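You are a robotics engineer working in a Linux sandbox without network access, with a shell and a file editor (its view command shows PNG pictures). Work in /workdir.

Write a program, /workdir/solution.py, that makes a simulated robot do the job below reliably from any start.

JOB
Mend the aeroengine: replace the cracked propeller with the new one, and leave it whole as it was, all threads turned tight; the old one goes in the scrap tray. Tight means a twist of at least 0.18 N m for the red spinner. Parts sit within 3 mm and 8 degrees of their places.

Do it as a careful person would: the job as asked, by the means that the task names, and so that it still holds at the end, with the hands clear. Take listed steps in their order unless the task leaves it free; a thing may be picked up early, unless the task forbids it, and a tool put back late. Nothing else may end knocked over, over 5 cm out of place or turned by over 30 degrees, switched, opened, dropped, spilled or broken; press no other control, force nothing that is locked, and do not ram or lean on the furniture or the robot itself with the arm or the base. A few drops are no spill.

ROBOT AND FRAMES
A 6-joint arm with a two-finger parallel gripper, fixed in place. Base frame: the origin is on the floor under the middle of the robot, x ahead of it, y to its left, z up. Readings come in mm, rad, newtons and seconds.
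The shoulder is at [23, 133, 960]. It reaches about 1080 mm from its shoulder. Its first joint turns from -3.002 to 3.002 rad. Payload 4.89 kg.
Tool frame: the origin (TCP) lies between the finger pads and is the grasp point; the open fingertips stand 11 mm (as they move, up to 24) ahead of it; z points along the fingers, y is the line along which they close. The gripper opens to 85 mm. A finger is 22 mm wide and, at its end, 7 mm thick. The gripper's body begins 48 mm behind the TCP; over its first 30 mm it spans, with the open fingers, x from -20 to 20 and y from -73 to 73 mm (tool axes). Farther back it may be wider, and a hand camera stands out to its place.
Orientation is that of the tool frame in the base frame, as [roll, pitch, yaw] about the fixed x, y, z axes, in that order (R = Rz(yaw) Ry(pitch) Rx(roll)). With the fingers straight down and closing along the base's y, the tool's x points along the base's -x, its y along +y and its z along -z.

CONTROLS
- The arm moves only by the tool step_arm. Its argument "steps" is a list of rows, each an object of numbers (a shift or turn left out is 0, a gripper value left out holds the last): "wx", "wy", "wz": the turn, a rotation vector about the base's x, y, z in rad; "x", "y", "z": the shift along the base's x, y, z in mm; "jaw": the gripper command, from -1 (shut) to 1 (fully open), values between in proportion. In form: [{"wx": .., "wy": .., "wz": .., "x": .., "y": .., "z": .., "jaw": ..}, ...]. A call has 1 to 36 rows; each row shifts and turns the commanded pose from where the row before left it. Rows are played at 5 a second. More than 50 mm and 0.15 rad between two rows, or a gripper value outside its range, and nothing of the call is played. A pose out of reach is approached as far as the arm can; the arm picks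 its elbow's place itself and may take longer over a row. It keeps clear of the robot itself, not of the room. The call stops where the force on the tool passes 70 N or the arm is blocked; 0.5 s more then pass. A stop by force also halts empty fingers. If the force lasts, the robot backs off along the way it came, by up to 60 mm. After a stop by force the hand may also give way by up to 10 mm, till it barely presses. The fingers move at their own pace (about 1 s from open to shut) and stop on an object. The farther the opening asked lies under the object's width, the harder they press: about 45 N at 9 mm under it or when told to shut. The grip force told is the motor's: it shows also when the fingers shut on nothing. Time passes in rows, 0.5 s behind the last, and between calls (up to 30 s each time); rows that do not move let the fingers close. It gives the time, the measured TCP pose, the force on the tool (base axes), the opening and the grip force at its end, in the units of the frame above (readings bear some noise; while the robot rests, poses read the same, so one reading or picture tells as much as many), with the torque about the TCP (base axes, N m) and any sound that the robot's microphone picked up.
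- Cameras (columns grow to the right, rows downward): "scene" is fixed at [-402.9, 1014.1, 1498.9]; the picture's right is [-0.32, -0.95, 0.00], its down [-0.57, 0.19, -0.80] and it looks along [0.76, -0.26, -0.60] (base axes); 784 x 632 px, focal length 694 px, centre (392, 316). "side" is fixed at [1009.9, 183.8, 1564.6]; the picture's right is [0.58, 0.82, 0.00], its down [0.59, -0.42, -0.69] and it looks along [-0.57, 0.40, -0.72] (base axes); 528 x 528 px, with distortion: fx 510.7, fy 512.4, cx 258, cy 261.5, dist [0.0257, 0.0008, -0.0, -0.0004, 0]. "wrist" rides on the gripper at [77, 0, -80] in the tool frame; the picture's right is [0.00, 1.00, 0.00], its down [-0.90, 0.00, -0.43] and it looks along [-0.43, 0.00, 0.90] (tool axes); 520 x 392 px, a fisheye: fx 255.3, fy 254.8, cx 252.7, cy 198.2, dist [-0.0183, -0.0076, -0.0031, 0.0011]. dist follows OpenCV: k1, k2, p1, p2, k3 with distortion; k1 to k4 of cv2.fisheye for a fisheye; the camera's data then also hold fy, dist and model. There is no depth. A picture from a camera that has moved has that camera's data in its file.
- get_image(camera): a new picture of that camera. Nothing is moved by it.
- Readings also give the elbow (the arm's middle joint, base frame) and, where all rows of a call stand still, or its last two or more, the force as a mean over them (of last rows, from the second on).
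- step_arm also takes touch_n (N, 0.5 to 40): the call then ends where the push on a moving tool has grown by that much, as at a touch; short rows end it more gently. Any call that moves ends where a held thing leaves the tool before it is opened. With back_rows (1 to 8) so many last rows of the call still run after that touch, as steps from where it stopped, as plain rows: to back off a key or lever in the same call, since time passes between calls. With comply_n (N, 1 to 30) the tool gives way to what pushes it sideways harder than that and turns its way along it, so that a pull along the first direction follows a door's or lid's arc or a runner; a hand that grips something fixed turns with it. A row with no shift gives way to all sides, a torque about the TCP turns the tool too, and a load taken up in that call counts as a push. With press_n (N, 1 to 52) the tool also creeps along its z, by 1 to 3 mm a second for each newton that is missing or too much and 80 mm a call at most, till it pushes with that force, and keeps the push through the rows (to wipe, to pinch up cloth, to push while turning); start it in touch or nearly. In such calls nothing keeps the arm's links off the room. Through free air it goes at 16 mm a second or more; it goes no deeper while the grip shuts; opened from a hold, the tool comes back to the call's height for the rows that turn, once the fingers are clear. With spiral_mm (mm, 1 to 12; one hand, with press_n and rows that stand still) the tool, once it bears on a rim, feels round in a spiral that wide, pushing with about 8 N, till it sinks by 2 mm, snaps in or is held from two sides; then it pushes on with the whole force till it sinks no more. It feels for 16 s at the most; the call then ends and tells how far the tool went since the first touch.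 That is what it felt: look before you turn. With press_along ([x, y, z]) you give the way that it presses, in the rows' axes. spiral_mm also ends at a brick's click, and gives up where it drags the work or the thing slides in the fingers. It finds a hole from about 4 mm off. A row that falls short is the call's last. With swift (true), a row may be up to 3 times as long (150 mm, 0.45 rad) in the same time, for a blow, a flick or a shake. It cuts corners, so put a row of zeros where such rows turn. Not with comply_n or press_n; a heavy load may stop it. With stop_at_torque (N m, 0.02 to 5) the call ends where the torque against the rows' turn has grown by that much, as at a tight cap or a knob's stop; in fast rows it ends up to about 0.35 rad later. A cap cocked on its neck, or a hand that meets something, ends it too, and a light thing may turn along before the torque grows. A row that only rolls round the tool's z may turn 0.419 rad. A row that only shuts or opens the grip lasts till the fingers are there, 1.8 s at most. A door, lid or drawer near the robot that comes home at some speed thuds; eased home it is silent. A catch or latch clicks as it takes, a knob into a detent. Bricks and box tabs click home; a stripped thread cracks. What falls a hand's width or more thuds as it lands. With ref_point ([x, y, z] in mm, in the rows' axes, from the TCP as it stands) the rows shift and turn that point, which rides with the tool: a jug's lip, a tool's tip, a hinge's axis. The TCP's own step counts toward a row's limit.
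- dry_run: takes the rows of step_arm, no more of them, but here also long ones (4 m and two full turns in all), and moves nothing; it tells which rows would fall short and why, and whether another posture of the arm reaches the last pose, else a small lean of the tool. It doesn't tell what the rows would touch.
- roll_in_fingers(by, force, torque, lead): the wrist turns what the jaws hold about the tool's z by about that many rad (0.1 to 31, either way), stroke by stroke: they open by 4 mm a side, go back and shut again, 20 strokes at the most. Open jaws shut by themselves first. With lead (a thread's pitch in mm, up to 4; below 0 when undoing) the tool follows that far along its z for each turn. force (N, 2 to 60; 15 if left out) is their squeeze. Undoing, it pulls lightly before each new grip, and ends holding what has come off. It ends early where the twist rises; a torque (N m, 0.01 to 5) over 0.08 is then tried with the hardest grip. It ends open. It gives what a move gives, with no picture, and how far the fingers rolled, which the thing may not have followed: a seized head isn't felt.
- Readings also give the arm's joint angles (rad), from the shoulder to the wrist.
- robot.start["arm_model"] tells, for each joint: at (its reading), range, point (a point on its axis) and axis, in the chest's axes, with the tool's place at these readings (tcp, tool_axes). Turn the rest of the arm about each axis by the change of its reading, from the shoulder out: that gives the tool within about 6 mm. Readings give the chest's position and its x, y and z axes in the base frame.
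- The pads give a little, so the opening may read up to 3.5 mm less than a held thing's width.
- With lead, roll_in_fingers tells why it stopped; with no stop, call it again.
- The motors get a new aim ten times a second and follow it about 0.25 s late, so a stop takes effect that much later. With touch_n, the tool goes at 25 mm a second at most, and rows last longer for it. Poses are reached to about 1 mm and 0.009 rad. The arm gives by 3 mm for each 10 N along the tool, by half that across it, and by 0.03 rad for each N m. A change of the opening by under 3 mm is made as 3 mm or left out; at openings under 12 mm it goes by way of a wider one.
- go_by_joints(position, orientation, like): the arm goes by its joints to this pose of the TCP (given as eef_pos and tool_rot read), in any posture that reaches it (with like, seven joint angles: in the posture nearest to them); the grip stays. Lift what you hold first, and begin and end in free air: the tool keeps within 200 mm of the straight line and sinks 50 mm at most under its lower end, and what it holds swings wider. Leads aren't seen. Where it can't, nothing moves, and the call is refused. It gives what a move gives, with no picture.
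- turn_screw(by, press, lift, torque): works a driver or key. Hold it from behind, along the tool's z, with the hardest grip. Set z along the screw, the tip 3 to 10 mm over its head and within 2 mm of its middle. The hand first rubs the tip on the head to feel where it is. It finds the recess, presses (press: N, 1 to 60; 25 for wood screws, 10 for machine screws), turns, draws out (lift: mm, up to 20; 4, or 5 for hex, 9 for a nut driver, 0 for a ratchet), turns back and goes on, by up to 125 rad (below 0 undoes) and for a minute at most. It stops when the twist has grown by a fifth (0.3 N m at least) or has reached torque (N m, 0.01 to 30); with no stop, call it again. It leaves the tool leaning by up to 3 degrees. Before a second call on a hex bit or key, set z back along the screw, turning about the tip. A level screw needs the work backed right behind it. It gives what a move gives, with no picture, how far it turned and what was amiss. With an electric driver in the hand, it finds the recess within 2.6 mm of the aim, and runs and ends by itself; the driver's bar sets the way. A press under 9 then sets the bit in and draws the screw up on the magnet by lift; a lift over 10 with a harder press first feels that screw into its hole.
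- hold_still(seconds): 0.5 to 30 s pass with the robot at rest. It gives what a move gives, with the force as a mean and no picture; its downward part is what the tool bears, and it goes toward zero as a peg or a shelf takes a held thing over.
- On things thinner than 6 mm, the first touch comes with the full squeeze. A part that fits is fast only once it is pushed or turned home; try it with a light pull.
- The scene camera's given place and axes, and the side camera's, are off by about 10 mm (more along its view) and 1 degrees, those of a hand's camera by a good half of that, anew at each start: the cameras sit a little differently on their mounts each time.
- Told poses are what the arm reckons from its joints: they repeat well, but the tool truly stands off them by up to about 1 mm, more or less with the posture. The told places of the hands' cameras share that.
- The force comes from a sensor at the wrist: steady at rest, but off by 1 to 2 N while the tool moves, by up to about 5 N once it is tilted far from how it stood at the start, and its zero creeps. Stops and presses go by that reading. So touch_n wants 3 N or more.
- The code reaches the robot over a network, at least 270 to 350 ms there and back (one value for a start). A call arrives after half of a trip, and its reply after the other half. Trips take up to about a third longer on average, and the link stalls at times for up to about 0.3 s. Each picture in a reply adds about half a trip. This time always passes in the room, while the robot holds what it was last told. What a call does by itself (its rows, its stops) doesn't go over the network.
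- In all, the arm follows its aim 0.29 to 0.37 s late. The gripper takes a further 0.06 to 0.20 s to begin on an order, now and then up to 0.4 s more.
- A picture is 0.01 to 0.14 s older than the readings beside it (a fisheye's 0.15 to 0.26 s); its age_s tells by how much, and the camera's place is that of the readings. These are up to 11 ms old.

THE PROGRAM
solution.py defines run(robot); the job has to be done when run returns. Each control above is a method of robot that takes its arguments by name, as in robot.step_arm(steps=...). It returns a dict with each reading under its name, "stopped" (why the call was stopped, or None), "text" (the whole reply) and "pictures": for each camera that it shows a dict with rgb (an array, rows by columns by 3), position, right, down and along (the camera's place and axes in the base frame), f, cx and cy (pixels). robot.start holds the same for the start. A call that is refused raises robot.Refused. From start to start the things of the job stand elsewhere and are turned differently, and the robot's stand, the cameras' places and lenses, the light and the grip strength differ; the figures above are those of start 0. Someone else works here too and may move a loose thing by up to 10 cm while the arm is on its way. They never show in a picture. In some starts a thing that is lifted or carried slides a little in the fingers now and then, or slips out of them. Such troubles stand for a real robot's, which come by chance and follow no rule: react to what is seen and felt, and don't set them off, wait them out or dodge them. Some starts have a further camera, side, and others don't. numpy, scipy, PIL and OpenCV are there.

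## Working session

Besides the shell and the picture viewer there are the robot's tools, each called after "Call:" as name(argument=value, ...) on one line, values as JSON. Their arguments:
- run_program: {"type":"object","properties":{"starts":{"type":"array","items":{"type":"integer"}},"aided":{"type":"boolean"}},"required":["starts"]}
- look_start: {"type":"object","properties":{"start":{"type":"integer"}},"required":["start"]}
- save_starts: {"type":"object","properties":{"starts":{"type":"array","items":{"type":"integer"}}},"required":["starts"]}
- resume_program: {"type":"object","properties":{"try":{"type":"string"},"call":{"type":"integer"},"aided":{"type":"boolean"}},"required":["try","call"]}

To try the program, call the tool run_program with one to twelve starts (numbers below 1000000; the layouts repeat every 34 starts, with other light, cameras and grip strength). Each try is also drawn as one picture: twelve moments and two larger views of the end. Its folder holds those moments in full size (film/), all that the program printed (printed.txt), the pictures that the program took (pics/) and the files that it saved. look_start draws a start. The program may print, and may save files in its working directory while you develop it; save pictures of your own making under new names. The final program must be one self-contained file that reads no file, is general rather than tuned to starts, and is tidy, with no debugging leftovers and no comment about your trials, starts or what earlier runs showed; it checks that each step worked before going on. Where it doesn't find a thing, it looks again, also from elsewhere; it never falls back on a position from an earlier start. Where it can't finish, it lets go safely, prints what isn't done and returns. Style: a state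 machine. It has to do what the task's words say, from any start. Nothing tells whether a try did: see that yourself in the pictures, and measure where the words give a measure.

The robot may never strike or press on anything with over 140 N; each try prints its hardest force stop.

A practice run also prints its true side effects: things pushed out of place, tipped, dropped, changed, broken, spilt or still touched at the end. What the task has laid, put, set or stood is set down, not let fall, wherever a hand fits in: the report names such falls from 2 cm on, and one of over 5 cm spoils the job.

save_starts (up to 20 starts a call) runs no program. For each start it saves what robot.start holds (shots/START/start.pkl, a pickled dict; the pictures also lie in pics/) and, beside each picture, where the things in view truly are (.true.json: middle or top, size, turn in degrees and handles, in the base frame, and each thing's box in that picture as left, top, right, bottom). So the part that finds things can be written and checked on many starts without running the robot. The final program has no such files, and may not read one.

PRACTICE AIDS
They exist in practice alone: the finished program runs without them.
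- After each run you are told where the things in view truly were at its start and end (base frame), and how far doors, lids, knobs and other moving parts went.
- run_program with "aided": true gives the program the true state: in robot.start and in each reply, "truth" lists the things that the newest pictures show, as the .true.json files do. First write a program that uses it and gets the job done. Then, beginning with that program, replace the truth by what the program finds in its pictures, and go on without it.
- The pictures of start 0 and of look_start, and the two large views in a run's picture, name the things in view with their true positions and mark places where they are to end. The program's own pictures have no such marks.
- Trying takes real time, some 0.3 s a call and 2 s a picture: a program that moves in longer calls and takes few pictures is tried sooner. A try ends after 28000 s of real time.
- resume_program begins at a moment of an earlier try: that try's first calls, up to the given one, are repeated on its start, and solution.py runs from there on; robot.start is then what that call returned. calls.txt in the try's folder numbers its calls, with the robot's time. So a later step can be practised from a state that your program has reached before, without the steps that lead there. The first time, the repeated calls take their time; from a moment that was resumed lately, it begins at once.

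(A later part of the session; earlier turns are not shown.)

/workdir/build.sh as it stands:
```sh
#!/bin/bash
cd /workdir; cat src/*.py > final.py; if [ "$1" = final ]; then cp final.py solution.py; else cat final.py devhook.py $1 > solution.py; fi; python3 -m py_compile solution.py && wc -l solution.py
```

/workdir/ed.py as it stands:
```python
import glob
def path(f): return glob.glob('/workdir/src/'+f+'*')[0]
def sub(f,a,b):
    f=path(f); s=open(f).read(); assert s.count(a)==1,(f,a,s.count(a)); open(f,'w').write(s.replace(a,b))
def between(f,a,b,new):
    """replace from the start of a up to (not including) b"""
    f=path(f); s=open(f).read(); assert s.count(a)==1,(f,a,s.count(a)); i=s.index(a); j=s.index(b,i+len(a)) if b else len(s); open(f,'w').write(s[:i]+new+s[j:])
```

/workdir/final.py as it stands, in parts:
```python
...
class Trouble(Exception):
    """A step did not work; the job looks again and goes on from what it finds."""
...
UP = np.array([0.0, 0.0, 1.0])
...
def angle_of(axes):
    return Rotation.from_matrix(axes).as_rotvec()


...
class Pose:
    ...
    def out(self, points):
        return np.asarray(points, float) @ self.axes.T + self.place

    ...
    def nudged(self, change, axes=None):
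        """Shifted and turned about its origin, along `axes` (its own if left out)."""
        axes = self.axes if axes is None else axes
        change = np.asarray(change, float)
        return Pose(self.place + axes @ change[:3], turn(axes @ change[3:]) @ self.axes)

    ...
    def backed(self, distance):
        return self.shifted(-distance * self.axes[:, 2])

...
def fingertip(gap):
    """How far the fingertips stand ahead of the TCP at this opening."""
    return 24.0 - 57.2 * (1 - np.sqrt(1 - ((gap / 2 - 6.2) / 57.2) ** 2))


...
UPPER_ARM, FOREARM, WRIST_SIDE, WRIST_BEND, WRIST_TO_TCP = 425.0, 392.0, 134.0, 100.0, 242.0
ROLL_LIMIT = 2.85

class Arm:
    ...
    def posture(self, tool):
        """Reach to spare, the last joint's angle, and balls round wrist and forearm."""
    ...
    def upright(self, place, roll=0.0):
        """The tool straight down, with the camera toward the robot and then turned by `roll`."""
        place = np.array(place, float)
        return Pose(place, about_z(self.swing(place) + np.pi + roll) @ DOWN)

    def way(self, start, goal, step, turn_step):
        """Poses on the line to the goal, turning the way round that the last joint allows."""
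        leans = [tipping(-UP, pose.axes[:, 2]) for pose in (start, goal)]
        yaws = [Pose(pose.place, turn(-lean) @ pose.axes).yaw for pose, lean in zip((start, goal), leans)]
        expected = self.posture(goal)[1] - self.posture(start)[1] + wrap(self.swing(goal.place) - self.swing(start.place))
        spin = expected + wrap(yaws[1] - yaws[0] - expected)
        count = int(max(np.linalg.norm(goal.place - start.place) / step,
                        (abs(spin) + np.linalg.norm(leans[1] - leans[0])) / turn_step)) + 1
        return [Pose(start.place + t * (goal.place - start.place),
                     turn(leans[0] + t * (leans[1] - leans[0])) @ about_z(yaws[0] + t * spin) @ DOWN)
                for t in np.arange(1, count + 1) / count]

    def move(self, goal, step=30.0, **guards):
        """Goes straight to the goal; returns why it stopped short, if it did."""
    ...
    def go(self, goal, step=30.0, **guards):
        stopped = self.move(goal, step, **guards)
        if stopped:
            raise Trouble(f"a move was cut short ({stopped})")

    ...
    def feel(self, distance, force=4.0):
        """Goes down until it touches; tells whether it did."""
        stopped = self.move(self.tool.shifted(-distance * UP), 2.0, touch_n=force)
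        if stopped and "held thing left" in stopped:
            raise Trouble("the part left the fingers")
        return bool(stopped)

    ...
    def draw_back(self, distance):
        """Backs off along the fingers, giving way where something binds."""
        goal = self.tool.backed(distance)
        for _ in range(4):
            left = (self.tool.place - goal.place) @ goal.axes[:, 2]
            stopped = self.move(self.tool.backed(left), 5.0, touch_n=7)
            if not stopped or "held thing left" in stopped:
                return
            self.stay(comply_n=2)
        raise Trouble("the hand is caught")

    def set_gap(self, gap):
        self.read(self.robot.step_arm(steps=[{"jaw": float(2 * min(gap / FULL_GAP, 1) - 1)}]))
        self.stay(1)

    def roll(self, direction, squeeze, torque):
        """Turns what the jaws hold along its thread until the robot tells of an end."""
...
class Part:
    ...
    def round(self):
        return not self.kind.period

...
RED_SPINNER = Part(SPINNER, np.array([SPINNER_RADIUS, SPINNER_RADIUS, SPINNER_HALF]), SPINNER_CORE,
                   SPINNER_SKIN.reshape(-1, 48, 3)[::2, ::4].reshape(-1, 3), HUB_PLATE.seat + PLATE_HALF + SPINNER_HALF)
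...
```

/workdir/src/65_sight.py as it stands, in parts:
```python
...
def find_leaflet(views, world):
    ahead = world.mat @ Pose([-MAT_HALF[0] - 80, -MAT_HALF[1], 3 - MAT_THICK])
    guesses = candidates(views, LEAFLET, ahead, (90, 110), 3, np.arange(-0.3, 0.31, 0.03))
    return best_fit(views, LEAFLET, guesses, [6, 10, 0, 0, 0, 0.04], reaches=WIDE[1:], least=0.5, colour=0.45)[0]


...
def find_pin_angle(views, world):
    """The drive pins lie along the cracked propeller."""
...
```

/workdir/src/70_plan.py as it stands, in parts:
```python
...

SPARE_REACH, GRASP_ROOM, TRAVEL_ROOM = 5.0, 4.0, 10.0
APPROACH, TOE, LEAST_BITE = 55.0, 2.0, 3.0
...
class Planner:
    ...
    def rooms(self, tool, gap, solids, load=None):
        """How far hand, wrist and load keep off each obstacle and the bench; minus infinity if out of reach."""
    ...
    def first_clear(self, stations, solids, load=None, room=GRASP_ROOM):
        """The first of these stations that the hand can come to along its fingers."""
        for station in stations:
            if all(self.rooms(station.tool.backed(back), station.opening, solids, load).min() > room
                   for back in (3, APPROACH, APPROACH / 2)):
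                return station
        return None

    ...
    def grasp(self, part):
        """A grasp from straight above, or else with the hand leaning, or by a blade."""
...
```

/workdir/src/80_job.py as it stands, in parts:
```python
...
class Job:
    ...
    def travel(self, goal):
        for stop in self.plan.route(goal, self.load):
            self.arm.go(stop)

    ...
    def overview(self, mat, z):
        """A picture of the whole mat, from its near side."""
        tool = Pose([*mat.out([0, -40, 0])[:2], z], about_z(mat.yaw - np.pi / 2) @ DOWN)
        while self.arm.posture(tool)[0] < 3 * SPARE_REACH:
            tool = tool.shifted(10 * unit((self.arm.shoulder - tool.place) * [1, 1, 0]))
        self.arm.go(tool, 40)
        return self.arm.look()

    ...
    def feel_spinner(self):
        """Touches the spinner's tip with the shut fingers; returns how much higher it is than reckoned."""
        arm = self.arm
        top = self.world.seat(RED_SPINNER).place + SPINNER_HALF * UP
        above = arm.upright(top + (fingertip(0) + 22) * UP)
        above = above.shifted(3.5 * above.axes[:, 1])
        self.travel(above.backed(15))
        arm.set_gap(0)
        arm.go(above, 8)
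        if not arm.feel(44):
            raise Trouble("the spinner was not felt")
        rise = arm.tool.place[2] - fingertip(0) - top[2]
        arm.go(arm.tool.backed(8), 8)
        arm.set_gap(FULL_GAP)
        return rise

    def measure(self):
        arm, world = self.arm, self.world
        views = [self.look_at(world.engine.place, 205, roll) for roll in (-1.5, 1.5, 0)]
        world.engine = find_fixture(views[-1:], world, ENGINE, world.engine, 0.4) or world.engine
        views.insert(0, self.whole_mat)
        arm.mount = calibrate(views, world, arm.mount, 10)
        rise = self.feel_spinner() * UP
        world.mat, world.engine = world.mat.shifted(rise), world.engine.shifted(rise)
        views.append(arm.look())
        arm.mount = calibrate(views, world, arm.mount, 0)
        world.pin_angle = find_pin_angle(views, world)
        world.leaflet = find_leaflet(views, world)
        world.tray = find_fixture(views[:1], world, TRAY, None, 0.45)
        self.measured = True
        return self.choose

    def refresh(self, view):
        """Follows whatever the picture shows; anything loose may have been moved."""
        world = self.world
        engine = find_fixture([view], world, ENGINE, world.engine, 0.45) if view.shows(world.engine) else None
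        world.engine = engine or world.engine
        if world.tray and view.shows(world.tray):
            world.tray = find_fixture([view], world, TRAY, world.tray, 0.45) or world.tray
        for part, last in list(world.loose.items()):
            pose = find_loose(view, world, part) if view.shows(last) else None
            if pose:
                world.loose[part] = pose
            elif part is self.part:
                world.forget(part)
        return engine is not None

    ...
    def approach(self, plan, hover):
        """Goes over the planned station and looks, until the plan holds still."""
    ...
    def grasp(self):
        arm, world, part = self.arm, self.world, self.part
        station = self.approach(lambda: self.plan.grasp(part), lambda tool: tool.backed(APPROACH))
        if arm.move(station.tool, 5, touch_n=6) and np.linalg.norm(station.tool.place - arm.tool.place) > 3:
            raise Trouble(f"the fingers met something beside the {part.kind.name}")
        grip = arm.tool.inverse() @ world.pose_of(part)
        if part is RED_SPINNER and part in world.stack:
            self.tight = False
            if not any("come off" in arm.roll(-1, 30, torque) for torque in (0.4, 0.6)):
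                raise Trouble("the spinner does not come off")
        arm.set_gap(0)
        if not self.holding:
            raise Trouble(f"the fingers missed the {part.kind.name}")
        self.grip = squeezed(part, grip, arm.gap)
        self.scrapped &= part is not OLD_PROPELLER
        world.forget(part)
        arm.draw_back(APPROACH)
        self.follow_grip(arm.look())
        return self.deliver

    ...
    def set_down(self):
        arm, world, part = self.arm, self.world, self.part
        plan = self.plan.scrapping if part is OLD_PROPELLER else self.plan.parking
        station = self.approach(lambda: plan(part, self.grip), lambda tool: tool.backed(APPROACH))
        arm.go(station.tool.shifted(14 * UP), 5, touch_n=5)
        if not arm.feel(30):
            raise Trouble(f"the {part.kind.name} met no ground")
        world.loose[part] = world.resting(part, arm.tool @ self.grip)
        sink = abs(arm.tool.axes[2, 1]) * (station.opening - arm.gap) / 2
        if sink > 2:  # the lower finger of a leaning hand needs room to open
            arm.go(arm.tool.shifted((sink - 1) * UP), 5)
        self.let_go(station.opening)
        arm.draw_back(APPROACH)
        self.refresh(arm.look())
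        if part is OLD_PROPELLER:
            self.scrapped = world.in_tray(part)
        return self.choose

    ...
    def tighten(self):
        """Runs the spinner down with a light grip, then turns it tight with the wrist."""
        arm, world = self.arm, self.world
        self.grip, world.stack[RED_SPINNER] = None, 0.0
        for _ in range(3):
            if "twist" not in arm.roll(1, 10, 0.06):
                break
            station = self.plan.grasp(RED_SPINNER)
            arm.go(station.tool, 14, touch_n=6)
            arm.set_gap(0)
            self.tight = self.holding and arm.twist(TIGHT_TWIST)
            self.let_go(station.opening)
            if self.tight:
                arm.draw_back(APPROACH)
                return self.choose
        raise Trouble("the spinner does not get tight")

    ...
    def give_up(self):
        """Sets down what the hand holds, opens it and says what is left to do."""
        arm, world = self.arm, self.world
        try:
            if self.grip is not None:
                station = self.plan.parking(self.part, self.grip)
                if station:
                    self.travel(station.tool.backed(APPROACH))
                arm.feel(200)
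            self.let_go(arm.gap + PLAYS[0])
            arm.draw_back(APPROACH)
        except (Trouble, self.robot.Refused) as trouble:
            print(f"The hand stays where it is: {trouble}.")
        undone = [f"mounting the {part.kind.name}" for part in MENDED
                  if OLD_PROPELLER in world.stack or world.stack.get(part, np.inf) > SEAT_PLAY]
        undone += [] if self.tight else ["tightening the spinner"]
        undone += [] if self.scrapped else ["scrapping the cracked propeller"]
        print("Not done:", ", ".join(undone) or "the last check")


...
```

```bash
cd /workdir && cat > x_reach.py <<'EOF'

def run(robot):
    arm = Arm(robot)
    def rows(goal):
        return [dict(zip(("x","y","z","wx","wy","wz"), map(float,[*(goal.place-arm.tool.place), *angle_of(goal.axes@arm.tool.axes.T)])))]
    arm.go(arm.upright([650,520,1050]))
    for z in (950,970,990,1010,1030):
        g = arm.upright([723,586,z]); r = robot.dry_run(steps=rows(g))
        print(z, round(arm.posture(g)[0],1), r['text'][:260].replace('\n',' '))
    arm.go(arm.upright([680,550,990]))
    for k in range(8):
        g = arm.upright([715+k*2.5,579+k*2,990])
        s = arm.move(g, 8); r = robot.hold_still(seconds=0.5)
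        print(round(arm.posture(g)[0],1), (arm.tool.place-g.place).round(1), np.round(angle_of(g.axes@arm.tool.axes.T),3).tolist(), r['joint angles'], r['force'], s)
EOF
./build.sh x_reach.py
```

```text
1554 solution.py
```

Call:
run_program(starts=[15], aided=true)

```text
start 15: the program ran to its end; ended at 28 s after 23 calls; force stops 0; side effects: none; picture: runs/018_start15/film.png
truly, at the start (base frame, mm): model aeroengine middle [724.0, 587.0, 850.0], turned -54.0 degrees; new propeller middle [469.0, 747.0, 796.0], turned -132.0 degrees; hub plate middle [723.0, 586.0, 895.0], turned -54.0 degrees; red spinner middle [723.0, 586.0, 918.0], turned -54.0 degrees; cracked propeller middle [723.0, 586.0, 884.0], turned -54.0 degrees; scrap tray top [830.0, 467.0, 793.0], turned -45.0 degrees
truly, at the end (base frame, mm): model aeroengine middle [724.0, 587.0, 850.0], turned -54.0 degrees; new propeller middle [469.0, 747.0, 796.0], turned -132.0 degrees; hub plate middle [723.0, 586.0, 895.0], turned -54.0 degrees; red spinner middle [723.0, 586.0, 918.0], turned -54.0 degrees; cracked propeller middle [723.0, 586.0, 884.0], turned -54.0 degrees; scrap tray top [830.0, 467.0, 793.0], turned -45.0 degrees; teal project board middle [674.0, 622.0, 784.0], turned -45.0 degrees; scrap tray middle [830.0, 467.0, 801.0], turned -45.0 degrees; pencil middle [902.0, 725.0, 784.0], turned 43.0 degrees; steel parts dish middle [813.0, 806.0, 801.0], turned -45.0 degrees; timer dial middle [714.0, 877.0, 828.0], turned to 0.0 degrees (shut 0.0, open 355.0); kitchen timer middle [714.0, 877.0, 797.0], turned -45.0 degrees; magnifying glass middle [1025.0, 672.0, 789.0], turned 25.0 degrees
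truly, parts that move: timer dial turns from 0 (shut) to 355 (open) degrees: 0 at the start, 0 to 0 on the way, 0 at the end
950 8.5 every row is in reach
970 2.5 every row is in reach
990 -3.9 every row is in reach
1010 -10.8 would fall short: row 1 (row 1: joint 3 at its end (1 is at the shoulder); short by 13.0 mm and 0.0 rad; no clear posture reaches the last pose from here; it does with the tool turned by [0.14, -0.227, 0.0] rad about the base axes)
1030 -18.0 would fall short: row 1 (row 1: joint 3 at its end (1 is at the shoulder); short by 20.0 mm and 0.0 rad; no clear posture reaches the last pose from here; it does with the tool turned by [0.506, -0.105, 0.0] rad about the base axes)
6.2 [ 0.1 -0.2  0.2] [0.0, 0.0, -0.001] [0.569, 1.112, 0.0, 0.243, 1.354, 1.571, 0.0] [-0.3, -0.3, 0.3] None
3.2 [-0.7  0.  -0.6] [0.0, 0.0, -0.0] [0.571, 1.143, 0.0, 0.183, 1.325, 1.571, 0.0] [0.0, -0.2, 0.2] None
0.1 [0.7 0.6 0.6] [-0.001, 0.003, 0.0] [0.571, 1.222, 0.0, 0.019, 1.244, 1.571, 0.0] [0.0, -0.4, 0.1] None
-2.9 [-1.  -1.5 -0.6] [-0.002, 0.005, 0.001] [0.571, 1.223, 0.0, 0.019, 1.248, 1.571, 0.0] [-0.3, 0.0, 0.3] None
-6.0 [-3.5 -3.5 -0.6] [-0.002, 0.005, 0.001] [0.571, 1.223, 0.0, 0.019, 1.248, 1.571, 0.0] [-0.3, -0.1, 0.4] None
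-9.0 [-5.5 -4.6 -0.6] [-0.005, 0.005, 0.001] [0.571, 1.223, 0.0, 0.019, 1.25, 1.569, 0.0] [-0.1, -0.1, -0.1] None
-12.1 [-7.4 -6.6 -0.5] [-0.013, 0.004, 0.002] [0.567, 1.216, 0.0, 0.035, 1.262, 1.562, -0.002] [0.0, -0.1, 0.2] None
-15.1 [-9.8 -7.3 -2. ] [-0.013, 0.004, 0.002] [0.569, 1.218, 0.0, 0.035, 1.264, 1.562, -0.002] [0.1, -0.3, 0.4] None
```

```bash
cd /workdir && python3 - <<'EOF'
from ed import *
sub('50_arm','ROLL_LIMIT = 2.85','ROLL_LIMIT, SPARE_REACH = 2.85, 3.0')
sub('70_plan','SPARE_REACH, GRASP_ROOM, TRAVEL_ROOM = 5.0, 4.0, 10.0','GRASP_ROOM, TRAVEL_ROOM = 4.0, 10.0')
sub('50_arm','    def way(self, start','''    def behind(self, tool, distance):
        """The pose backed along the fingers by this distance, or as far as the arm reaches."""
        while distance > 2 and self.posture(tool.backed(distance))[0] < SPARE_REACH + 1:
            distance -= 2
        return tool.backed(distance)

    def way(self, start''')
sub('50_arm','goal = self.tool.backed(distance)','goal = self.behind(self.tool, distance)')
sub('70_plan','''            if all(self.rooms(station.tool.backed(back), station.opening, solids, load).min() > room
                   for back in (3, APPROACH, APPROACH / 2)):''','''            way = (station.tool.backed(3), self.arm.behind(station.tool, APPROACH), station.tool.backed(APPROACH / 2))
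            if all(self.rooms(tool, station.opening, solids, load).min() > room for tool in way):''')
sub('80_job','< 3 * SPARE_REACH:','< 5 * SPARE_REACH:')
between('80_job','        above = arm.upright(top + (fingertip(0) + 22) * UP)','        arm.go(arm.tool.backed(8), 8)','''        above = arm.upright(top + 22 * UP)
        while arm.posture(above.backed(fingertip(0)))[0] < 4 * SPARE_REACH and above.tilt < 0.3:
            above = above.nudged([0, 0, 0, 0, -0.03, 0])
        self.travel(above.nudged([0, 3.5, -fingertip(0), 0, 0, 0]))
        arm.set_gap(0)
        if not arm.feel(44):
            raise Trouble("the spinner was not felt")
        rise = arm.tool.out([0, 0, fingertip(0)])[2] - top[2]
''')
sub('80_job','''        world.pin_angle = find_pin_angle(views, world)
        world.leaflet = find_leaflet(views, world)
''','''        pin_angle = find_pin_angle(views, world)
        if pin_angle is None:
            raise Trouble("the cracked propeller is not to be seen on the engine")
        world.pin_angle, world.leaflet = pin_angle, find_leaflet(views, world)
''')
sub('80_job','''        for part, last in list(world.loose.items()):''','''        world.leaflet = world.leaflet or find_leaflet([view], world)
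        for part, last in list(world.loose.items()):''')
sub('80_job','self.approach(lambda: self.plan.grasp(part), lambda tool: tool.backed(APPROACH))','self.approach(lambda: self.plan.grasp(part), lambda tool: arm.behind(tool, APPROACH))')
sub('80_job','self.approach(lambda: plan(part, self.grip), lambda tool: tool.backed(APPROACH))','self.approach(lambda: plan(part, self.grip), lambda tool: arm.behind(tool, APPROACH))')
sub('80_job','''            if "twist" not in arm.roll(1, 10, 0.06):
                break
            station = self.plan.grasp(RED_SPINNER)
''','''            station = self.plan.grasp(RED_SPINNER)
            if station is None or "twist" not in arm.roll(1, 10, 0.06):
                break
''')
sub('80_job','self.travel(station.tool.backed(APPROACH))','self.travel(arm.behind(station.tool, APPROACH))')
EOF
./build.sh
```

```text
1549 solution.py
```

Call:
run_program(starts=[49,56,37,45,34,35,39,40,41,43,44,46], aided=true)

```text
start 49: the program ran to its end; ended at 663 s after 215 calls; force stops 0; side effects: none; picture: runs/019_start49/film.png
truly, at the start (base frame, mm): model aeroengine middle [724.0, 587.0, 850.0], turned -54.0 degrees; new propeller middle [469.0, 747.0, 796.0], turned -132.0 degrees; hub plate middle [723.0, 586.0, 895.0], turned -54.0 degrees; red spinner middle [723.0, 586.0, 918.0], turned -54.0 degrees; cracked propeller middle [723.0, 586.0, 884.0], turned -54.0 degrees; scrap tray top [830.0, 467.0, 793.0], turned -45.0 degrees
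truly, at the end (base frame, mm): model aeroengine middle [724.0, 587.0, 850.0], turned -56.0 degrees; new propeller middle [723.0, 587.0, 884.0], turned 124.0 degrees; hub plate middle [722.0, 587.0, 895.0], turned -56.0 degrees; red spinner middle [723.0, 586.0, 918.0], turned 45.0 degrees; cracked propeller middle [833.0, 467.0, 800.0], turned 45.0 degrees; scrap tray top [830.0, 467.0, 793.0], turned -45.0 degrees; scrap tray middle [830.0, 467.0, 801.0], turned -45.0 degrees; teal project board middle [674.0, 622.0, 784.0], turned -45.0 degrees; pencil middle [902.0, 725.0, 784.0], turned 43.0 degrees; magnifying glass middle [1025.0, 672.0, 789.0], turned 25.0 degrees; steel parts dish middle [813.0, 806.0, 801.0], turned -45.0 degrees
truly, parts that move: timer dial turns from 0 (shut) to 355 (open) degrees: 0 at the start, 0 to 0 on the way, 0 at the end; right mouse button turns from 0 (shut) to 2 (open) degrees: -0 at the start, -0 to -0 on the way, -0 at the end; left mouse button turns from 0 (shut) to 2 (open) degrees: -0 at the start, -0 to -0 on the way, -0 at the end; scroll wheel turns from 0 (shut) to 360 (open) degrees: 0 at the start, 0 to 0 on the way, 0 at the end
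The new propeller is on, the spinner is tight and the cracked propeller lies in the tray.

start 56: the program ran to its end; ended at 1205 s after 504 calls; force stops 1, the hardest at 79 N; side effects: none; picture: runs/019_start56/film.png
truly, at the start (base frame, mm): model aeroengine middle [666.0, 631.0, 850.0], turned -57.0 degrees; new propeller middle [594.0, 750.0, 796.0], turned 48.0 degrees; hub plate middle [665.0, 631.0, 895.0], turned -57.0 degrees; red spinner middle [665.0, 631.0, 918.0], turned -57.0 degrees; cracked propeller middle [665.0, 631.0, 884.0], turned -57.0 degrees; scrap tray top [821.0, 459.0, 793.0], turned -45.0 degrees
truly, at the end (base frame, mm): model aeroengine middle [733.0, 527.0, 854.0], turned -124.0 degrees; new propeller middle [534.0, 748.0, 796.0], turned 65.0 degrees; hub plate middle [698.0, 482.0, 794.0], turned -59.0 degrees; red spinner middle [904.0, 438.0, 802.0], turned -85.0 degrees; cracked propeller middle [733.0, 530.0, 888.0], turned -124.0 degrees; scrap tray top [896.0, 370.0, 787.0], turned -65.0 degrees; timer dial middle [714.0, 877.0, 828.0], turned to 0.0 degrees (shut 0.0, open 355.0); teal project board middle [666.0, 615.0, 784.0], turned -45.0 degrees; kitchen timer middle [714.0, 877.0, 797.0], turned -45.0 degrees; aeroengine leaflet middle [317.0, 984.0, 913.0], turned -47.0 degrees; black computer mouse middle [671.0, 998.0, 801.0], turned -42.0 degrees; right mouse button middle [701.0, 1005.0, 810.0], turned to -0.0 degrees (shut 0.0, open 2.0); steel parts dish middle [813.0, 806.0, 801.0], turned -45.0 degrees; left mouse button middle [674.0, 1027.0, 810.0], turned to -0.0 degrees (shut 0.0, open 2.0); scroll wheel middle [692.0, 1021.0, 802.0], turned to 0.0 degrees (shut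 0.0, open 360.0); steel tweezers middle [560.0, 1142.0, 788.0], turned 88.0 degrees
truly, parts that move: timer dial turns from 0 (shut) to 355 (open) degrees: 0 at the start, 0 to 0 on the way, 0 at the end; right mouse button turns from 0 (shut) to 2 (open) degrees: -0 at the start, -0 to -0 on the way, -0 at the end; scroll wheel turns from 0 (shut) to 360 (open) degrees: 0 at the start, 0 to 0 on the way, 0 at the end; left mouse button turns from 0 (shut) to 2 (open) degrees: -0 at the start, -0 to -0 on the way, -0 at the end
Trouble in set_down: a move was cut short (stopped in row 4: the arm was blocked; the commanded pose is now the measured one).
Trouble in set_down: a move was cut short (stopped in row 10: the force on the tool passed its limit at 79 N (the readings are from after the stop); the commanded pose is now the measured one).
Trouble in find: the cracked propeller is not to be seen.
Trouble in find: the cracked propeller is not to be seen.
Trouble in find: the cracked propeller is not to be seen.
Trouble in find: the cracked propeller is not to be seen.
Trouble in find: the cracked propeller is not to be seen.
Trouble in find: the cracked propeller is not to be seen.
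Trouble in find: the cracked propeller is not to be seen.
Trouble in find: the cracked propeller is not to be seen.
Trouble in find: the cracked propeller is not to be seen.
Trouble in find: the cracked propeller is not to be seen.
Trouble in find: the cracked propeller is not to be seen.
Trouble in find: the cracked propeller is not to be seen.
Not done: mounting the new propeller, mounting the hub plate, mounting the spinner, tightening the spinner, scrapping the cracked propeller

start 37: the program ran to its end; ended at 730 s after 224 calls; force stops 0; side effects: none; picture: runs/019_start37/film.png
truly, at the start (base frame, mm): model aeroengine middle [672.0, 455.0, 850.0], turned -46.0 degrees; new propeller middle [584.0, 591.0, 796.0], turned -106.0 degrees; hub plate middle [671.0, 454.0, 895.0], turned -46.0 degrees; red spinner middle [671.0, 454.0, 918.0], turned -46.0 degrees; cracked propeller middle [671.0, 454.0, 884.0], turned -46.0 degrees; scrap tray top [761.0, 338.0, 793.0], turned -45.0 degrees
truly, at the end (base frame, mm): model aeroengine middle [672.0, 456.0, 850.0], turned -47.0 degrees; new propeller middle [671.0, 455.0, 884.0], turned 133.0 degrees; hub plate middle [671.0, 455.0, 895.0], turned -47.0 degrees; red spinner middle [671.0, 455.0, 918.0], turned 61.0 degrees; cracked propeller middle [761.0, 335.0, 800.0], turned 45.0 degrees; scrap tray top [761.0, 338.0, 793.0], turned -45.0 degrees; scrap tray middle [761.0, 338.0, 801.0], turned -45.0 degrees; teal project board middle [605.0, 493.0, 784.0], turned -45.0 degrees; pencil middle [831.0, 583.0, 784.0], turned 43.0 degrees; magnifying glass middle [955.0, 530.0, 789.0], turned 25.0 degrees; steel parts dish middle [742.0, 665.0, 801.0], turned -45.0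 degrees; timer dial middle [643.0, 735.0, 828.0], turned to 0.0 degrees (shut 0.0, open 355.0)
truly, parts that move: timer dial turns from 0 (shut) to 355 (open) degrees: 0 at the start, 0 to 0 on the way, 0 at the end; right mouse button turns from 0 (shut) to 2 (open) degrees: -0 at the start, -0 to -0 on the way, -0 at the end; scroll wheel turns from 0 (shut) to 360 (open) degrees: 0 at the start, 0 to 0 on the way, 0 at the end; left mouse button turns from 0 (shut) to 2 (open) degrees: -0 at the start, -0 to -0 on the way, -0 at the end; tweezer leg turns from 0 (shut) to 6 (open) degrees: -0 at the start, -0 to -0 on the way, -0 at the end
The new propeller is on, the spinner is tight and the cracked propeller lies in the tray.

start 45: the program ran to its end; ended at 795 s after 265 calls; force stops 0; side effects: none; picture: runs/019_start45/film.png
truly, at the start (base frame, mm): model aeroengine middle [590.0, 530.0, 850.0], turned -63.0 degrees; new propeller middle [345.0, 744.0, 796.0], turned -129.0 degrees; hub plate middle [589.0, 529.0, 895.0], turned -63.0 degrees; red spinner middle [589.0, 529.0, 918.0], turned -63.0 degrees; cracked propeller middle [589.0, 529.0, 884.0], turned -63.0 degrees; scrap tray top [687.0, 407.0, 793.0], turned -45.0 degrees
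truly, at the end (base frame, mm): model aeroengine middle [590.0, 529.0, 850.0], turned -63.0 degrees; new propeller middle [588.0, 528.0, 884.0], turned -63.0 degrees; hub plate middle [589.0, 528.0, 895.0], turned -74.0 degrees; red spinner middle [589.0, 529.0, 918.0], turned 63.0 degrees; cracked propeller middle [685.0, 408.0, 800.0], turned -135.0 degrees; scrap tray top [687.0, 407.0, 793.0], turned -45.0 degrees; scrap tray middle [687.0, 407.0, 801.0], turned -45.0 degrees; teal project board middle [532.0, 563.0, 784.0], turned -45.0 degrees; pencil middle [760.0, 654.0, 784.0], turned 43.0 degrees; magnifying glass middle [884.0, 601.0, 789.0], turned 25.0 degrees; steel parts dish middle [672.0, 735.0, 801.0], turned -45.0 degrees; timer dial middle [573.0, 806.0, 828.0], turned to 0.0 degrees (shut 0.0, open 355.0)
truly, parts that move: timer dial turns from 0 (shut) to 355 (open) degrees: 0 at the start, 0 to 0 on the way, 0 at the end; right mouse button turns from 0 (shut) to 2 (open) degrees: -0 at the start, -0 to -0 on the way, -0 at the end; left mouse button turns from 0 (shut) to 2 (open) degrees: -0 at the start, -0 to -0 on the way, -0 at the end; scroll wheel turns from 0 (shut) to 360 (open) degrees: 0 at the start, 0 to 0 on the way, 0 at the end; nipper handle turns from 0 (shut) to 18 (open) degrees: -0 at the start, -0 to -0 on the way, -0 at the end; tweezer leg turns from 0 (shut) to 6 (open) degrees: -0 at the start, -0 to -0 on the way, -0 at the end
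Trouble in grasp: the new propeller left the fingers.
Trouble in grasp: the fingers missed the hub plate.
The new propeller is on, the spinner is tight and the cracked propeller lies in the tray.

start 34: the program ran to its end; ended at 732 s after 225 calls; force stops 0; side effects: none; picture: runs/019_start34/film.png
truly, at the start (base frame, mm): model aeroengine middle [578.0, 696.0, 850.0], turned -18.0 degrees; new propeller middle [414.0, 789.0, 796.0], turned -167.0 degrees; hub plate middle [577.0, 695.0, 895.0], turned -18.0 degrees; red spinner middle [577.0, 695.0, 918.0], turned -18.0 degrees; cracked propeller middle [577.0, 695.0, 884.0], turned -18.0 degrees; scrap tray top [795.0, 508.0, 793.0], turned -44.0 degrees
truly, at the end (base frame, mm): model aeroengine middle [578.0, 696.0, 850.0], turned -19.0 degrees; new propeller middle [577.0, 695.0, 884.0], turned 161.0 degrees; hub plate middle [578.0, 695.0, 895.0], turned -20.0 degrees; red spinner middle [577.0, 695.0, 918.0], turned 121.0 degrees; cracked propeller middle [798.0, 509.0, 800.0], turned 46.0 degrees; scrap tray top [795.0, 508.0, 793.0], turned -44.0 degrees; scrap tray middle [795.0, 508.0, 801.0], turned -44.0 degrees; teal project board middle [638.0, 662.0, 784.0], turned -45.0 degrees; pencil middle [831.0, 796.0, 784.0], turned 43.0 degrees; magnifying glass middle [954.0, 743.0, 789.0], turned 25.0 degrees; steel parts dish middle [742.0, 877.0, 801.0], turned -45.0 degrees
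truly, parts that move: timer dial turns from 0 (shut) to 355 (open) degrees: 0 at the start, 0 to 0 on the way, 0 at the end; right mouse button turns from 0 (shut) to 2 (open) degrees: -0 at the start, -0 to -0 on the way, -0 at the end; left mouse button turns from 0 (shut) to 2 (open) degrees: -0 at the start, -0 to -0 on the way, -0 at the end; scroll wheel turns from 0 (shut) to 360 (open) degrees: 0 at the start, 0 to 0 on the way, 0 at the end; parts case lid turns from 0 (shut) to 115 (open) degrees: -0 at the start, -0 to -0 on the way, -0 at the end
The new propeller is on, the spinner is tight and the cracked propeller lies in the tray.

start 35: the program ran to its end; ended at 622 s after 201 calls; force stops 0; side effects: none; picture: runs/019_start35/film.png
truly, at the start (base frame, mm): model aeroengine middle [681.0, 403.0, 850.0], turned -60.0 degrees; new propeller middle [541.0, 539.0, 796.0], turned 117.0 degrees; hub plate middle [679.0, 402.0, 895.0], turned -60.0 degrees; red spinner middle [679.0, 402.0, 918.0], turned -60.0 degrees; cracked propeller middle [679.0, 402.0, 884.0], turned -60.0 degrees; scrap tray top [815.0, 300.0, 793.0], turned -44.0 degrees; scrap tray middle [815.0, 300.0, 801.0], turned -44.0 degrees
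truly, at the end (base frame, mm): model aeroengine middle [681.0, 403.0, 850.0], turned -60.0 degrees; new propeller middle [680.0, 402.0, 884.0], turned -61.0 degrees; hub plate middle [680.0, 403.0, 895.0], turned -61.0 degrees; red spinner middle [679.0, 402.0, 918.0], turned 47.0 degrees; cracked propeller middle [816.0, 302.0, 800.0], turned 46.0 degrees; scrap tray top [815.0, 300.0, 793.0], turned -44.0 degrees; scrap tray middle [815.0, 300.0, 801.0], turned -44.0 degrees; teal project board middle [658.0, 454.0, 784.0], turned -44.0 degrees; magnifying glass middle [954.0, 531.0, 789.0], turned 25.0 degrees; pencil middle [831.0, 584.0, 784.0], turned 43.0 degrees; steel parts dish middle [742.0, 665.0, 801.0], turned -45.0 degrees
truly, parts that move: timer dial turns from 0 (shut) to 355 (open) degrees: 0 at the start, 0 to 0 on the way, 0 at the end; right mouse button turns from 0 (shut) to 2 (open) degrees: -0 at the start, -0 to -0 on the way, -0 at the end; scroll wheel turns from 0 (shut) to 360 (open) degrees: 0 at the start, 0 to 0 on the way, 0 at the end; left mouse button turns from 0 (shut) to 2 (open) degrees: -0 at the start, -0 to -0 on the way, -0 at the end; nipper handle turns from 0 (shut) to 18 (open) degrees: -0 at the start, -0 to -0 on the way, -0 at the end; parts case lid turns from 0 (shut) to 115 (open) degrees: -0 at the start, -0 to -0 on the way, -0 at the end
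Trouble in set_down: the hand has no room for the cracked propeller.
The new propeller is on, the spinner is tight and the cracked propeller lies in the tray.

start 39: the program ran to its end; ended at 629 s after 196 calls; force stops 0; side effects: none; picture: runs/019_start39/film.png
truly, at the start (base frame, mm): model aeroengine middle [603.0, 542.0, 850.0], turned -92.0 degrees; new propeller middle [474.0, 631.0, 796.0], turned 46.0 degrees; hub plate middle [601.0, 542.0, 895.0], turned -92.0 degrees; red spinner middle [601.0, 542.0, 918.0], turned -92.0 degrees; cracked propeller middle [601.0, 542.0, 884.0], turned -92.0 degrees; scrap tray top [792.0, 320.0, 793.0], turned -44.0 degrees
truly, at the end (base frame, mm): model aeroengine middle [603.0, 542.0, 850.0], turned -92.0 degrees; new propeller middle [601.0, 542.0, 884.0], turned 87.0 degrees; hub plate middle [601.0, 542.0, 895.0], turned -93.0 degrees; red spinner middle [601.0, 542.0, 918.0], turned 56.0 degrees; cracked propeller middle [792.0, 319.0, 800.0], turned -134.0 degrees; scrap tray top [792.0, 320.0, 793.0], turned -44.0 degrees; scrap tray middle [792.0, 320.0, 801.0], turned -44.0 degrees; teal project board middle [635.0, 474.0, 784.0], turned -44.0 degrees; pencil middle [831.0, 583.0, 784.0], turned 43.0 degrees; magnifying glass middle [955.0, 530.0, 789.0], turned 25.0 degrees; steel parts dish middle [742.0, 665.0, 801.0], turned -45.0 degrees
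truly, parts that move: timer dial turns from 0 (shut) to 355 (open) degrees: 0 at the start, 0 to 0 on the way, 0 at the end; right mouse button turns from 0 (shut) to 2 (open) degrees: -0 at the start, -0 to -0 on the way, -0 at the end; left mouse button turns from 0 (shut) to 2 (open) degrees: -0 at the start, -0 to -0 on the way, -0 at the end; scroll wheel turns from 0 (shut) to 360 (open) degrees: 0 at the start, 0 to 0 on the way, 0 at the end; turntable switch turns from 0 (shut) to 24 (open) degrees: -0 at the start, -0 to -0 on the way, -0 at the end; parts case lid turns from 0 (shut) to 115 (open) degrees: -0 at the start, -0 to -0 on the way, -0 at the end; tweezer leg turns from 0 (shut) to 6 (open) degrees: -0 at the start, -0 to -0 on the way, -0 at the end
The new propeller is on, the spinner is tight and the cracked propeller lies in the tray.

start 40: the program ran to its end; ended at 715 s after 246 calls; force stops 0; side effects: none; picture: runs/019_start40/film.png
truly, at the start (base frame, mm): model aeroengine middle [558.0, 693.0, 850.0], turned -88.0 degrees; new propeller middle [428.0, 824.0, 796.0], turned 43.0 degrees; hub plate middle [557.0, 693.0, 895.0], turned -88.0 degrees; red spinner middle [557.0, 693.0, 918.0], turned -88.0 degrees; cracked propeller middle [557.0, 693.0, 884.0], turned -88.0 degrees; scrap tray top [734.0, 501.0, 793.0], turned -47.0 degrees
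truly, at the end (base frame, mm): model aeroengine middle [558.0, 692.0, 850.0], turned -88.0 degrees; new propeller middle [556.0, 692.0, 884.0], turned 92.0 degrees; hub plate middle [556.0, 692.0, 895.0], turned -105.0 degrees; red spinner middle [556.0, 692.0, 918.0], turned 62.0 degrees; cracked propeller middle [735.0, 499.0, 800.0], turned -136.0 degrees; scrap tray top [734.0, 500.0, 793.0], turned -47.0 degrees; scrap tray middle [734.0, 500.0, 801.0], turned -47.0 degrees; teal project board middle [583.0, 660.0, 784.0], turned -47.0 degrees; pencil middle [795.0, 760.0, 784.0], turned 43.0 degrees; magnifying glass middle [919.0, 707.0, 789.0], turned 25.0 degrees; steel parts dish middle [707.0, 841.0, 801.0], turned -45.0 degrees
truly, parts that move: timer dial turns from 0 (shut) to 355 (open) degrees: 0 at the start, 0 to 0 on the way, 0 at the end; right mouse button turns from 0 (shut) to 2 (open) degrees: -0 at the start, -0 to -0 on the way, -0 at the end; left mouse button turns from 0 (shut) to 2 (open) degrees: -0 at the start, -0 to -0 on the way, -0 at the end; scroll wheel turns from 0 (shut) to 360 (open) degrees: 0 at the start, 0 to 0 on the way, 0 at the end; turntable switch turns from 0 (shut) to 24 (open) degrees: -0 at the start, -0 to -0 on the way, -0 at the end; tweezer leg turns from 0 (shut) to 6 (open) degrees: -0 at the start, -0 to -0 on the way, -0 at the end
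Trouble in grasp: the fingers missed the new propeller.
Trouble in mount: a move was cut short (stopped in row 3: the held thing left the tool; the commanded pose is now the measured one).
The new propeller is on, the spinner is tight and the cracked propeller lies in the tray.

start 41: the program ran to its end; ended at 887 s after 307 calls; force stops 0; side effects: none; picture: runs/019_start41/film.png
truly, at the start (base frame, mm): model aeroengine middle [442.0, 659.0, 850.0], turned -54.0 degrees; new propeller middle [344.0, 760.0, 796.0], turned 45.0 degrees; hub plate middle [440.0, 658.0, 895.0], turned -54.0 degrees; red spinner middle [440.0, 658.0, 918.0], turned -54.0 degrees; cracked propeller middle [440.0, 658.0, 884.0], turned -54.0 degrees; scrap tray top [658.0, 445.0, 793.0], turned -45.0 degrees; scrap tray middle [658.0, 445.0, 801.0], turned -45.0 degrees
truly, at the end (base frame, mm): model aeroengine middle [442.0, 658.0, 850.0], turned -54.0 degrees; new propeller middle [441.0, 657.0, 884.0], turned 126.0 degrees; hub plate middle [441.0, 658.0, 895.0], turned -61.0 degrees; red spinner middle [441.0, 657.0, 918.0], turned 91.0 degrees; cracked propeller middle [658.0, 444.0, 800.0], turned -135.0 degrees; scrap tray top [658.0, 445.0, 793.0], turned -45.0 degrees; scrap tray middle [658.0, 445.0, 801.0], turned -45.0 degrees; teal project board middle [503.0, 601.0, 784.0], turned -45.0 degrees; pencil middle [725.0, 689.0, 784.0], turned 43.0 degrees; magnifying glass middle [849.0, 636.0, 789.0], turned 25.0 degrees; steel parts dish middle [636.0, 771.0, 801.0], turned -45.0 degrees; timer dial middle [537.0, 841.0, 828.0], turned to 0.0 degrees (shut 0.0, open 355.0)
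truly, parts that move: timer dial turns from 0 (shut) to 355 (open) degrees: 0 at the start, 0 to 0 on the way, 0 at the end; right mouse button turns from 0 (shut) to 2 (open) degrees: -0 at the start, -0 to -0 on the way, -0 at the end; left mouse button turns from 0 (shut) to 2 (open) degrees: -0 at the start, -0 to -0 on the way, -0 at the end; scroll wheel turns from 0 (shut) to 360 (open) degrees: 0 at the start, 0 to 0 on the way, 0 at the end; nipper handle turns from 0 (shut) to 18 (open) degrees: -0 at the start, -0 to -0 on the way, -0 at the end; turntable switch turns from 0 (shut) to 24 (open) degrees: -0 at the start, -0 to -0 on the way, -0 at the end; tweezer leg turns from 0 (shut) to 6 (open) degrees: -0 at the start, -0 to -0 on the way, -0 at the end
The new propeller is on, the spinner is tight and the cracked propeller lies in the tray.

start 43: the program ran to its end; ended at 458 s after 161 calls; force stops 0; side effects: re prop is still touched; picture: runs/019_start43/film.png
truly, at the start (base frame, mm): model aeroengine middle [566.0, 660.0, 850.0], turned -102.0 degrees; new propeller middle [406.0, 754.0, 796.0], turned 32.0 degrees; hub plate middle [565.0, 661.0, 895.0], turned -102.0 degrees; red spinner middle [565.0, 661.0, 918.0], turned -102.0 degrees; cracked propeller middle [565.0, 661.0, 884.0], turned -102.0 degrees; scrap tray top [750.0, 482.0, 793.0], turned -43.0 degrees
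truly, at the end (base frame, mm): model aeroengine middle [566.0, 660.0, 850.0], turned -102.0 degrees; new propeller middle [615.0, 710.0, 984.0], turned 45.0 degrees; hub plate middle [616.0, 514.0, 793.0], turned -102.0 degrees; red spinner middle [677.0, 580.0, 807.0], turned 41.0 degrees; cracked propeller middle [752.0, 482.0, 800.0], turned -134.0 degrees; scrap tray top [750.0, 482.0, 793.0], turned -43.0 degrees; teal project board middle [590.0, 633.0, 784.0], turned -43.0 degrees; steel parts dish middle [707.0, 841.0, 801.0], turned -45.0 degrees; timer dial middle [608.0, 912.0, 828.0], turned to 0.0 degrees (shut 0.0, open 355.0); kitchen timer middle [608.0, 912.0, 797.0], turned -45.0 degrees; pencil middle [795.0, 760.0, 784.0], turned 43.0 degrees; scrap tray middle [750.0, 482.0, 801.0], turned -43.0 degrees; right mouse button middle [595.0, 1040.0, 810.0], turned to -0.0 degrees (shut 0.0, open 2.0); black computer mouse middle [565.0, 1033.0, 801.0], turned -42.0 degrees; magnifying glass middle [919.0, 707.0, 789.0], turned 25.0 degrees; left mouse button middle [568.0, 1063.0, 810.0], turned to -0.0 degrees (shut 0.0, open 2.0)
truly, parts that move: timer dial turns from 0 (shut) to 355 (open) degrees: 0 at the start, 0 to 0 on the way, 0 at the end; right mouse button turns from 0 (shut) to 2 (open) degrees: -0 at the start, -0 to -0 on the way, -0 at the end; scroll wheel turns from 0 (shut) to 360 (open) degrees: 0 at the start, 0 to 0 on the way, 0 at the end; tweezer leg turns from 0 (shut) to 6 (open) degrees: -0 at the start, -0 to -0 on the way, -0 at the end; left mouse button turns from 0 (shut) to 2 (open) degrees: -0 at the start, -0 to -0 on the way, -0 at the end
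Trouble in grasp: the fingers missed the new propeller.
Trouble in set_down: there is no clear way.
Trouble in set_down: there is no clear way.
Trouble in set_down: there is no clear way.
Trouble in set_down: there is no clear way.
Trouble in set_down: there is no clear way.
Trouble in set_down: there is no clear way.
Trouble in set_down: there is no clear way.
Trouble in set_down: there is no clear way.
Trouble in set_down: there is no clear way.
Trouble in set_down: there is no clear way.
Trouble in set_down: there is no clear way.
Trouble in set_down: there is no clear way.
Trouble in set_down: there is no clear way.
The hand stays where it is: there is no clear way.
Not done: mounting the new propeller, mounting the hub plate, mounting the spinner, tightening the spinner

start 44: the program ran to its end; ended at 705 s after 214 calls; force stops 0; side effects: none; picture: runs/019_start44/film.png
truly, at the start (base frame, mm): model aeroengine middle [618.0, 570.0, 850.0], turned -13.0 degrees; new propeller middle [527.0, 769.0, 796.0], turned 55.0 degrees; hub plate middle [617.0, 569.0, 895.0], turned -13.0 degrees; red spinner middle [617.0, 569.0, 918.0], turned -13.0 degrees; cracked propeller middle [617.0, 569.0, 884.0], turned -13.0 degrees; scrap tray top [765.0, 457.0, 793.0], turned -46.0 degrees
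truly, at the end (base frame, mm): model aeroengine middle [618.0, 571.0, 850.0], turned -13.0 degrees; new propeller middle [617.0, 570.0, 884.0], turned -13.0 degrees; hub plate middle [617.0, 569.0, 895.0], turned -14.0 degrees; red spinner middle [617.0, 569.0, 918.0], turned 83.0 degrees; cracked propeller middle [765.0, 456.0, 800.0], turned 44.0 degrees; scrap tray top [765.0, 457.0, 793.0], turned -46.0 degrees; scrap tray middle [765.0, 457.0, 801.0], turned -46.0 degrees; teal project board middle [613.0, 616.0, 784.0], turned -46.0 degrees; pencil middle [831.0, 725.0, 784.0], turned 43.0 degrees; magnifying glass middle [954.0, 672.0, 789.0], turned 25.0 degrees; steel parts dish middle [742.0, 806.0, 801.0], turned -45.0 degrees
truly, parts that move: timer dial turns from 0 (shut) to 355 (open) degrees: 0 at the start, 0 to 0 on the way, 0 at the end; right mouse button turns from 0 (shut) to 2 (open) degrees: -0 at the start, -0 to -0 on the way, -0 at the end; scroll wheel turns from 0 (shut) to 360 (open) degrees: 0 at the start, 0 to 0 on the way, 0 at the end; left mouse button turns from 0 (shut) to 2 (open) degrees: -0 at the start, -0 to -0 on the way, -0 at the end; nipper handle turns from 0 (shut) to 18 (open) degrees: -0 at the start, -0 to -0 on the way, -0 at the end
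Trouble in grasp: the new propeller left the fingers.
The new propeller is on, the spinner is tight and the cracked propeller lies in the tray.

start 46: the program ran to its end; ended at 824 s after 281 calls; force stops 0; side effects: none; picture: runs/019_start46/film.png
truly, at the start (base frame, mm): model aeroengine middle [453.0, 661.0, 850.0], turned -64.0 degrees; new propeller middle [355.0, 754.0, 796.0], turned 43.0 degrees; hub plate middle [451.0, 661.0, 895.0], turned -64.0 degrees; red spinner middle [451.0, 661.0, 918.0], turned -64.0 degrees; cracked propeller middle [451.0, 661.0, 884.0], turned -64.0 degrees; scrap tray top [658.0, 428.0, 793.0], turned -47.0 degrees; teal project board middle [508.0, 589.0, 784.0], turned -47.0 degrees; scrap tray middle [658.0, 428.0, 801.0], turned -47.0 degrees
truly, at the end (base frame, mm): model aeroengine middle [452.0, 661.0, 850.0], turned -64.0 degrees; new propeller middle [451.0, 661.0, 884.0], turned 116.0 degrees; hub plate middle [451.0, 661.0, 895.0], turned -65.0 degrees; red spinner middle [451.0, 661.0, 918.0], turned 81.0 degrees; cracked propeller middle [659.0, 426.0, 800.0], turned -137.0 degrees; scrap tray top [658.0, 428.0, 793.0], turned -47.0 degrees; scrap tray middle [658.0, 428.0, 801.0], turned -47.0 degrees; teal project board middle [508.0, 589.0, 784.0], turned -47.0 degrees; pencil middle [725.0, 689.0, 784.0], turned 43.0 degrees; magnifying glass middle [849.0, 636.0, 789.0], turned 25.0 degrees; steel parts dish middle [636.0, 771.0, 801.0], turned -45.0 degrees
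truly, parts that move: timer dial turns from 0 (shut) to 355 (open) degrees: 0 at the start, 0 to 0 on the way, 0 at the end; right mouse button turns from 0 (shut) to 2 (open) degrees: -0 at the start, -0 to -0 on the way, -0 at the end; left mouse button turns from 0 (shut) to 2 (open) degrees: -0 at the start, -0 to -0 on the way, -0 at the end; scroll wheel turns from 0 (shut) to 360 (open) degrees: 0 at the start, 0 to 0 on the way, 0 at the end; tweezer leg turns from 0 (shut) to 6 (open) degrees: -0 at the start, -0 to -0 on the way, -0 at the end; nipper handle turns from 0 (shut) to 18 (open) degrees: -0 at the start, -0 to -0 on the way, -0 at the end
The new propeller is on, the spinner is tight and the cracked propeller lies in the tray.
```

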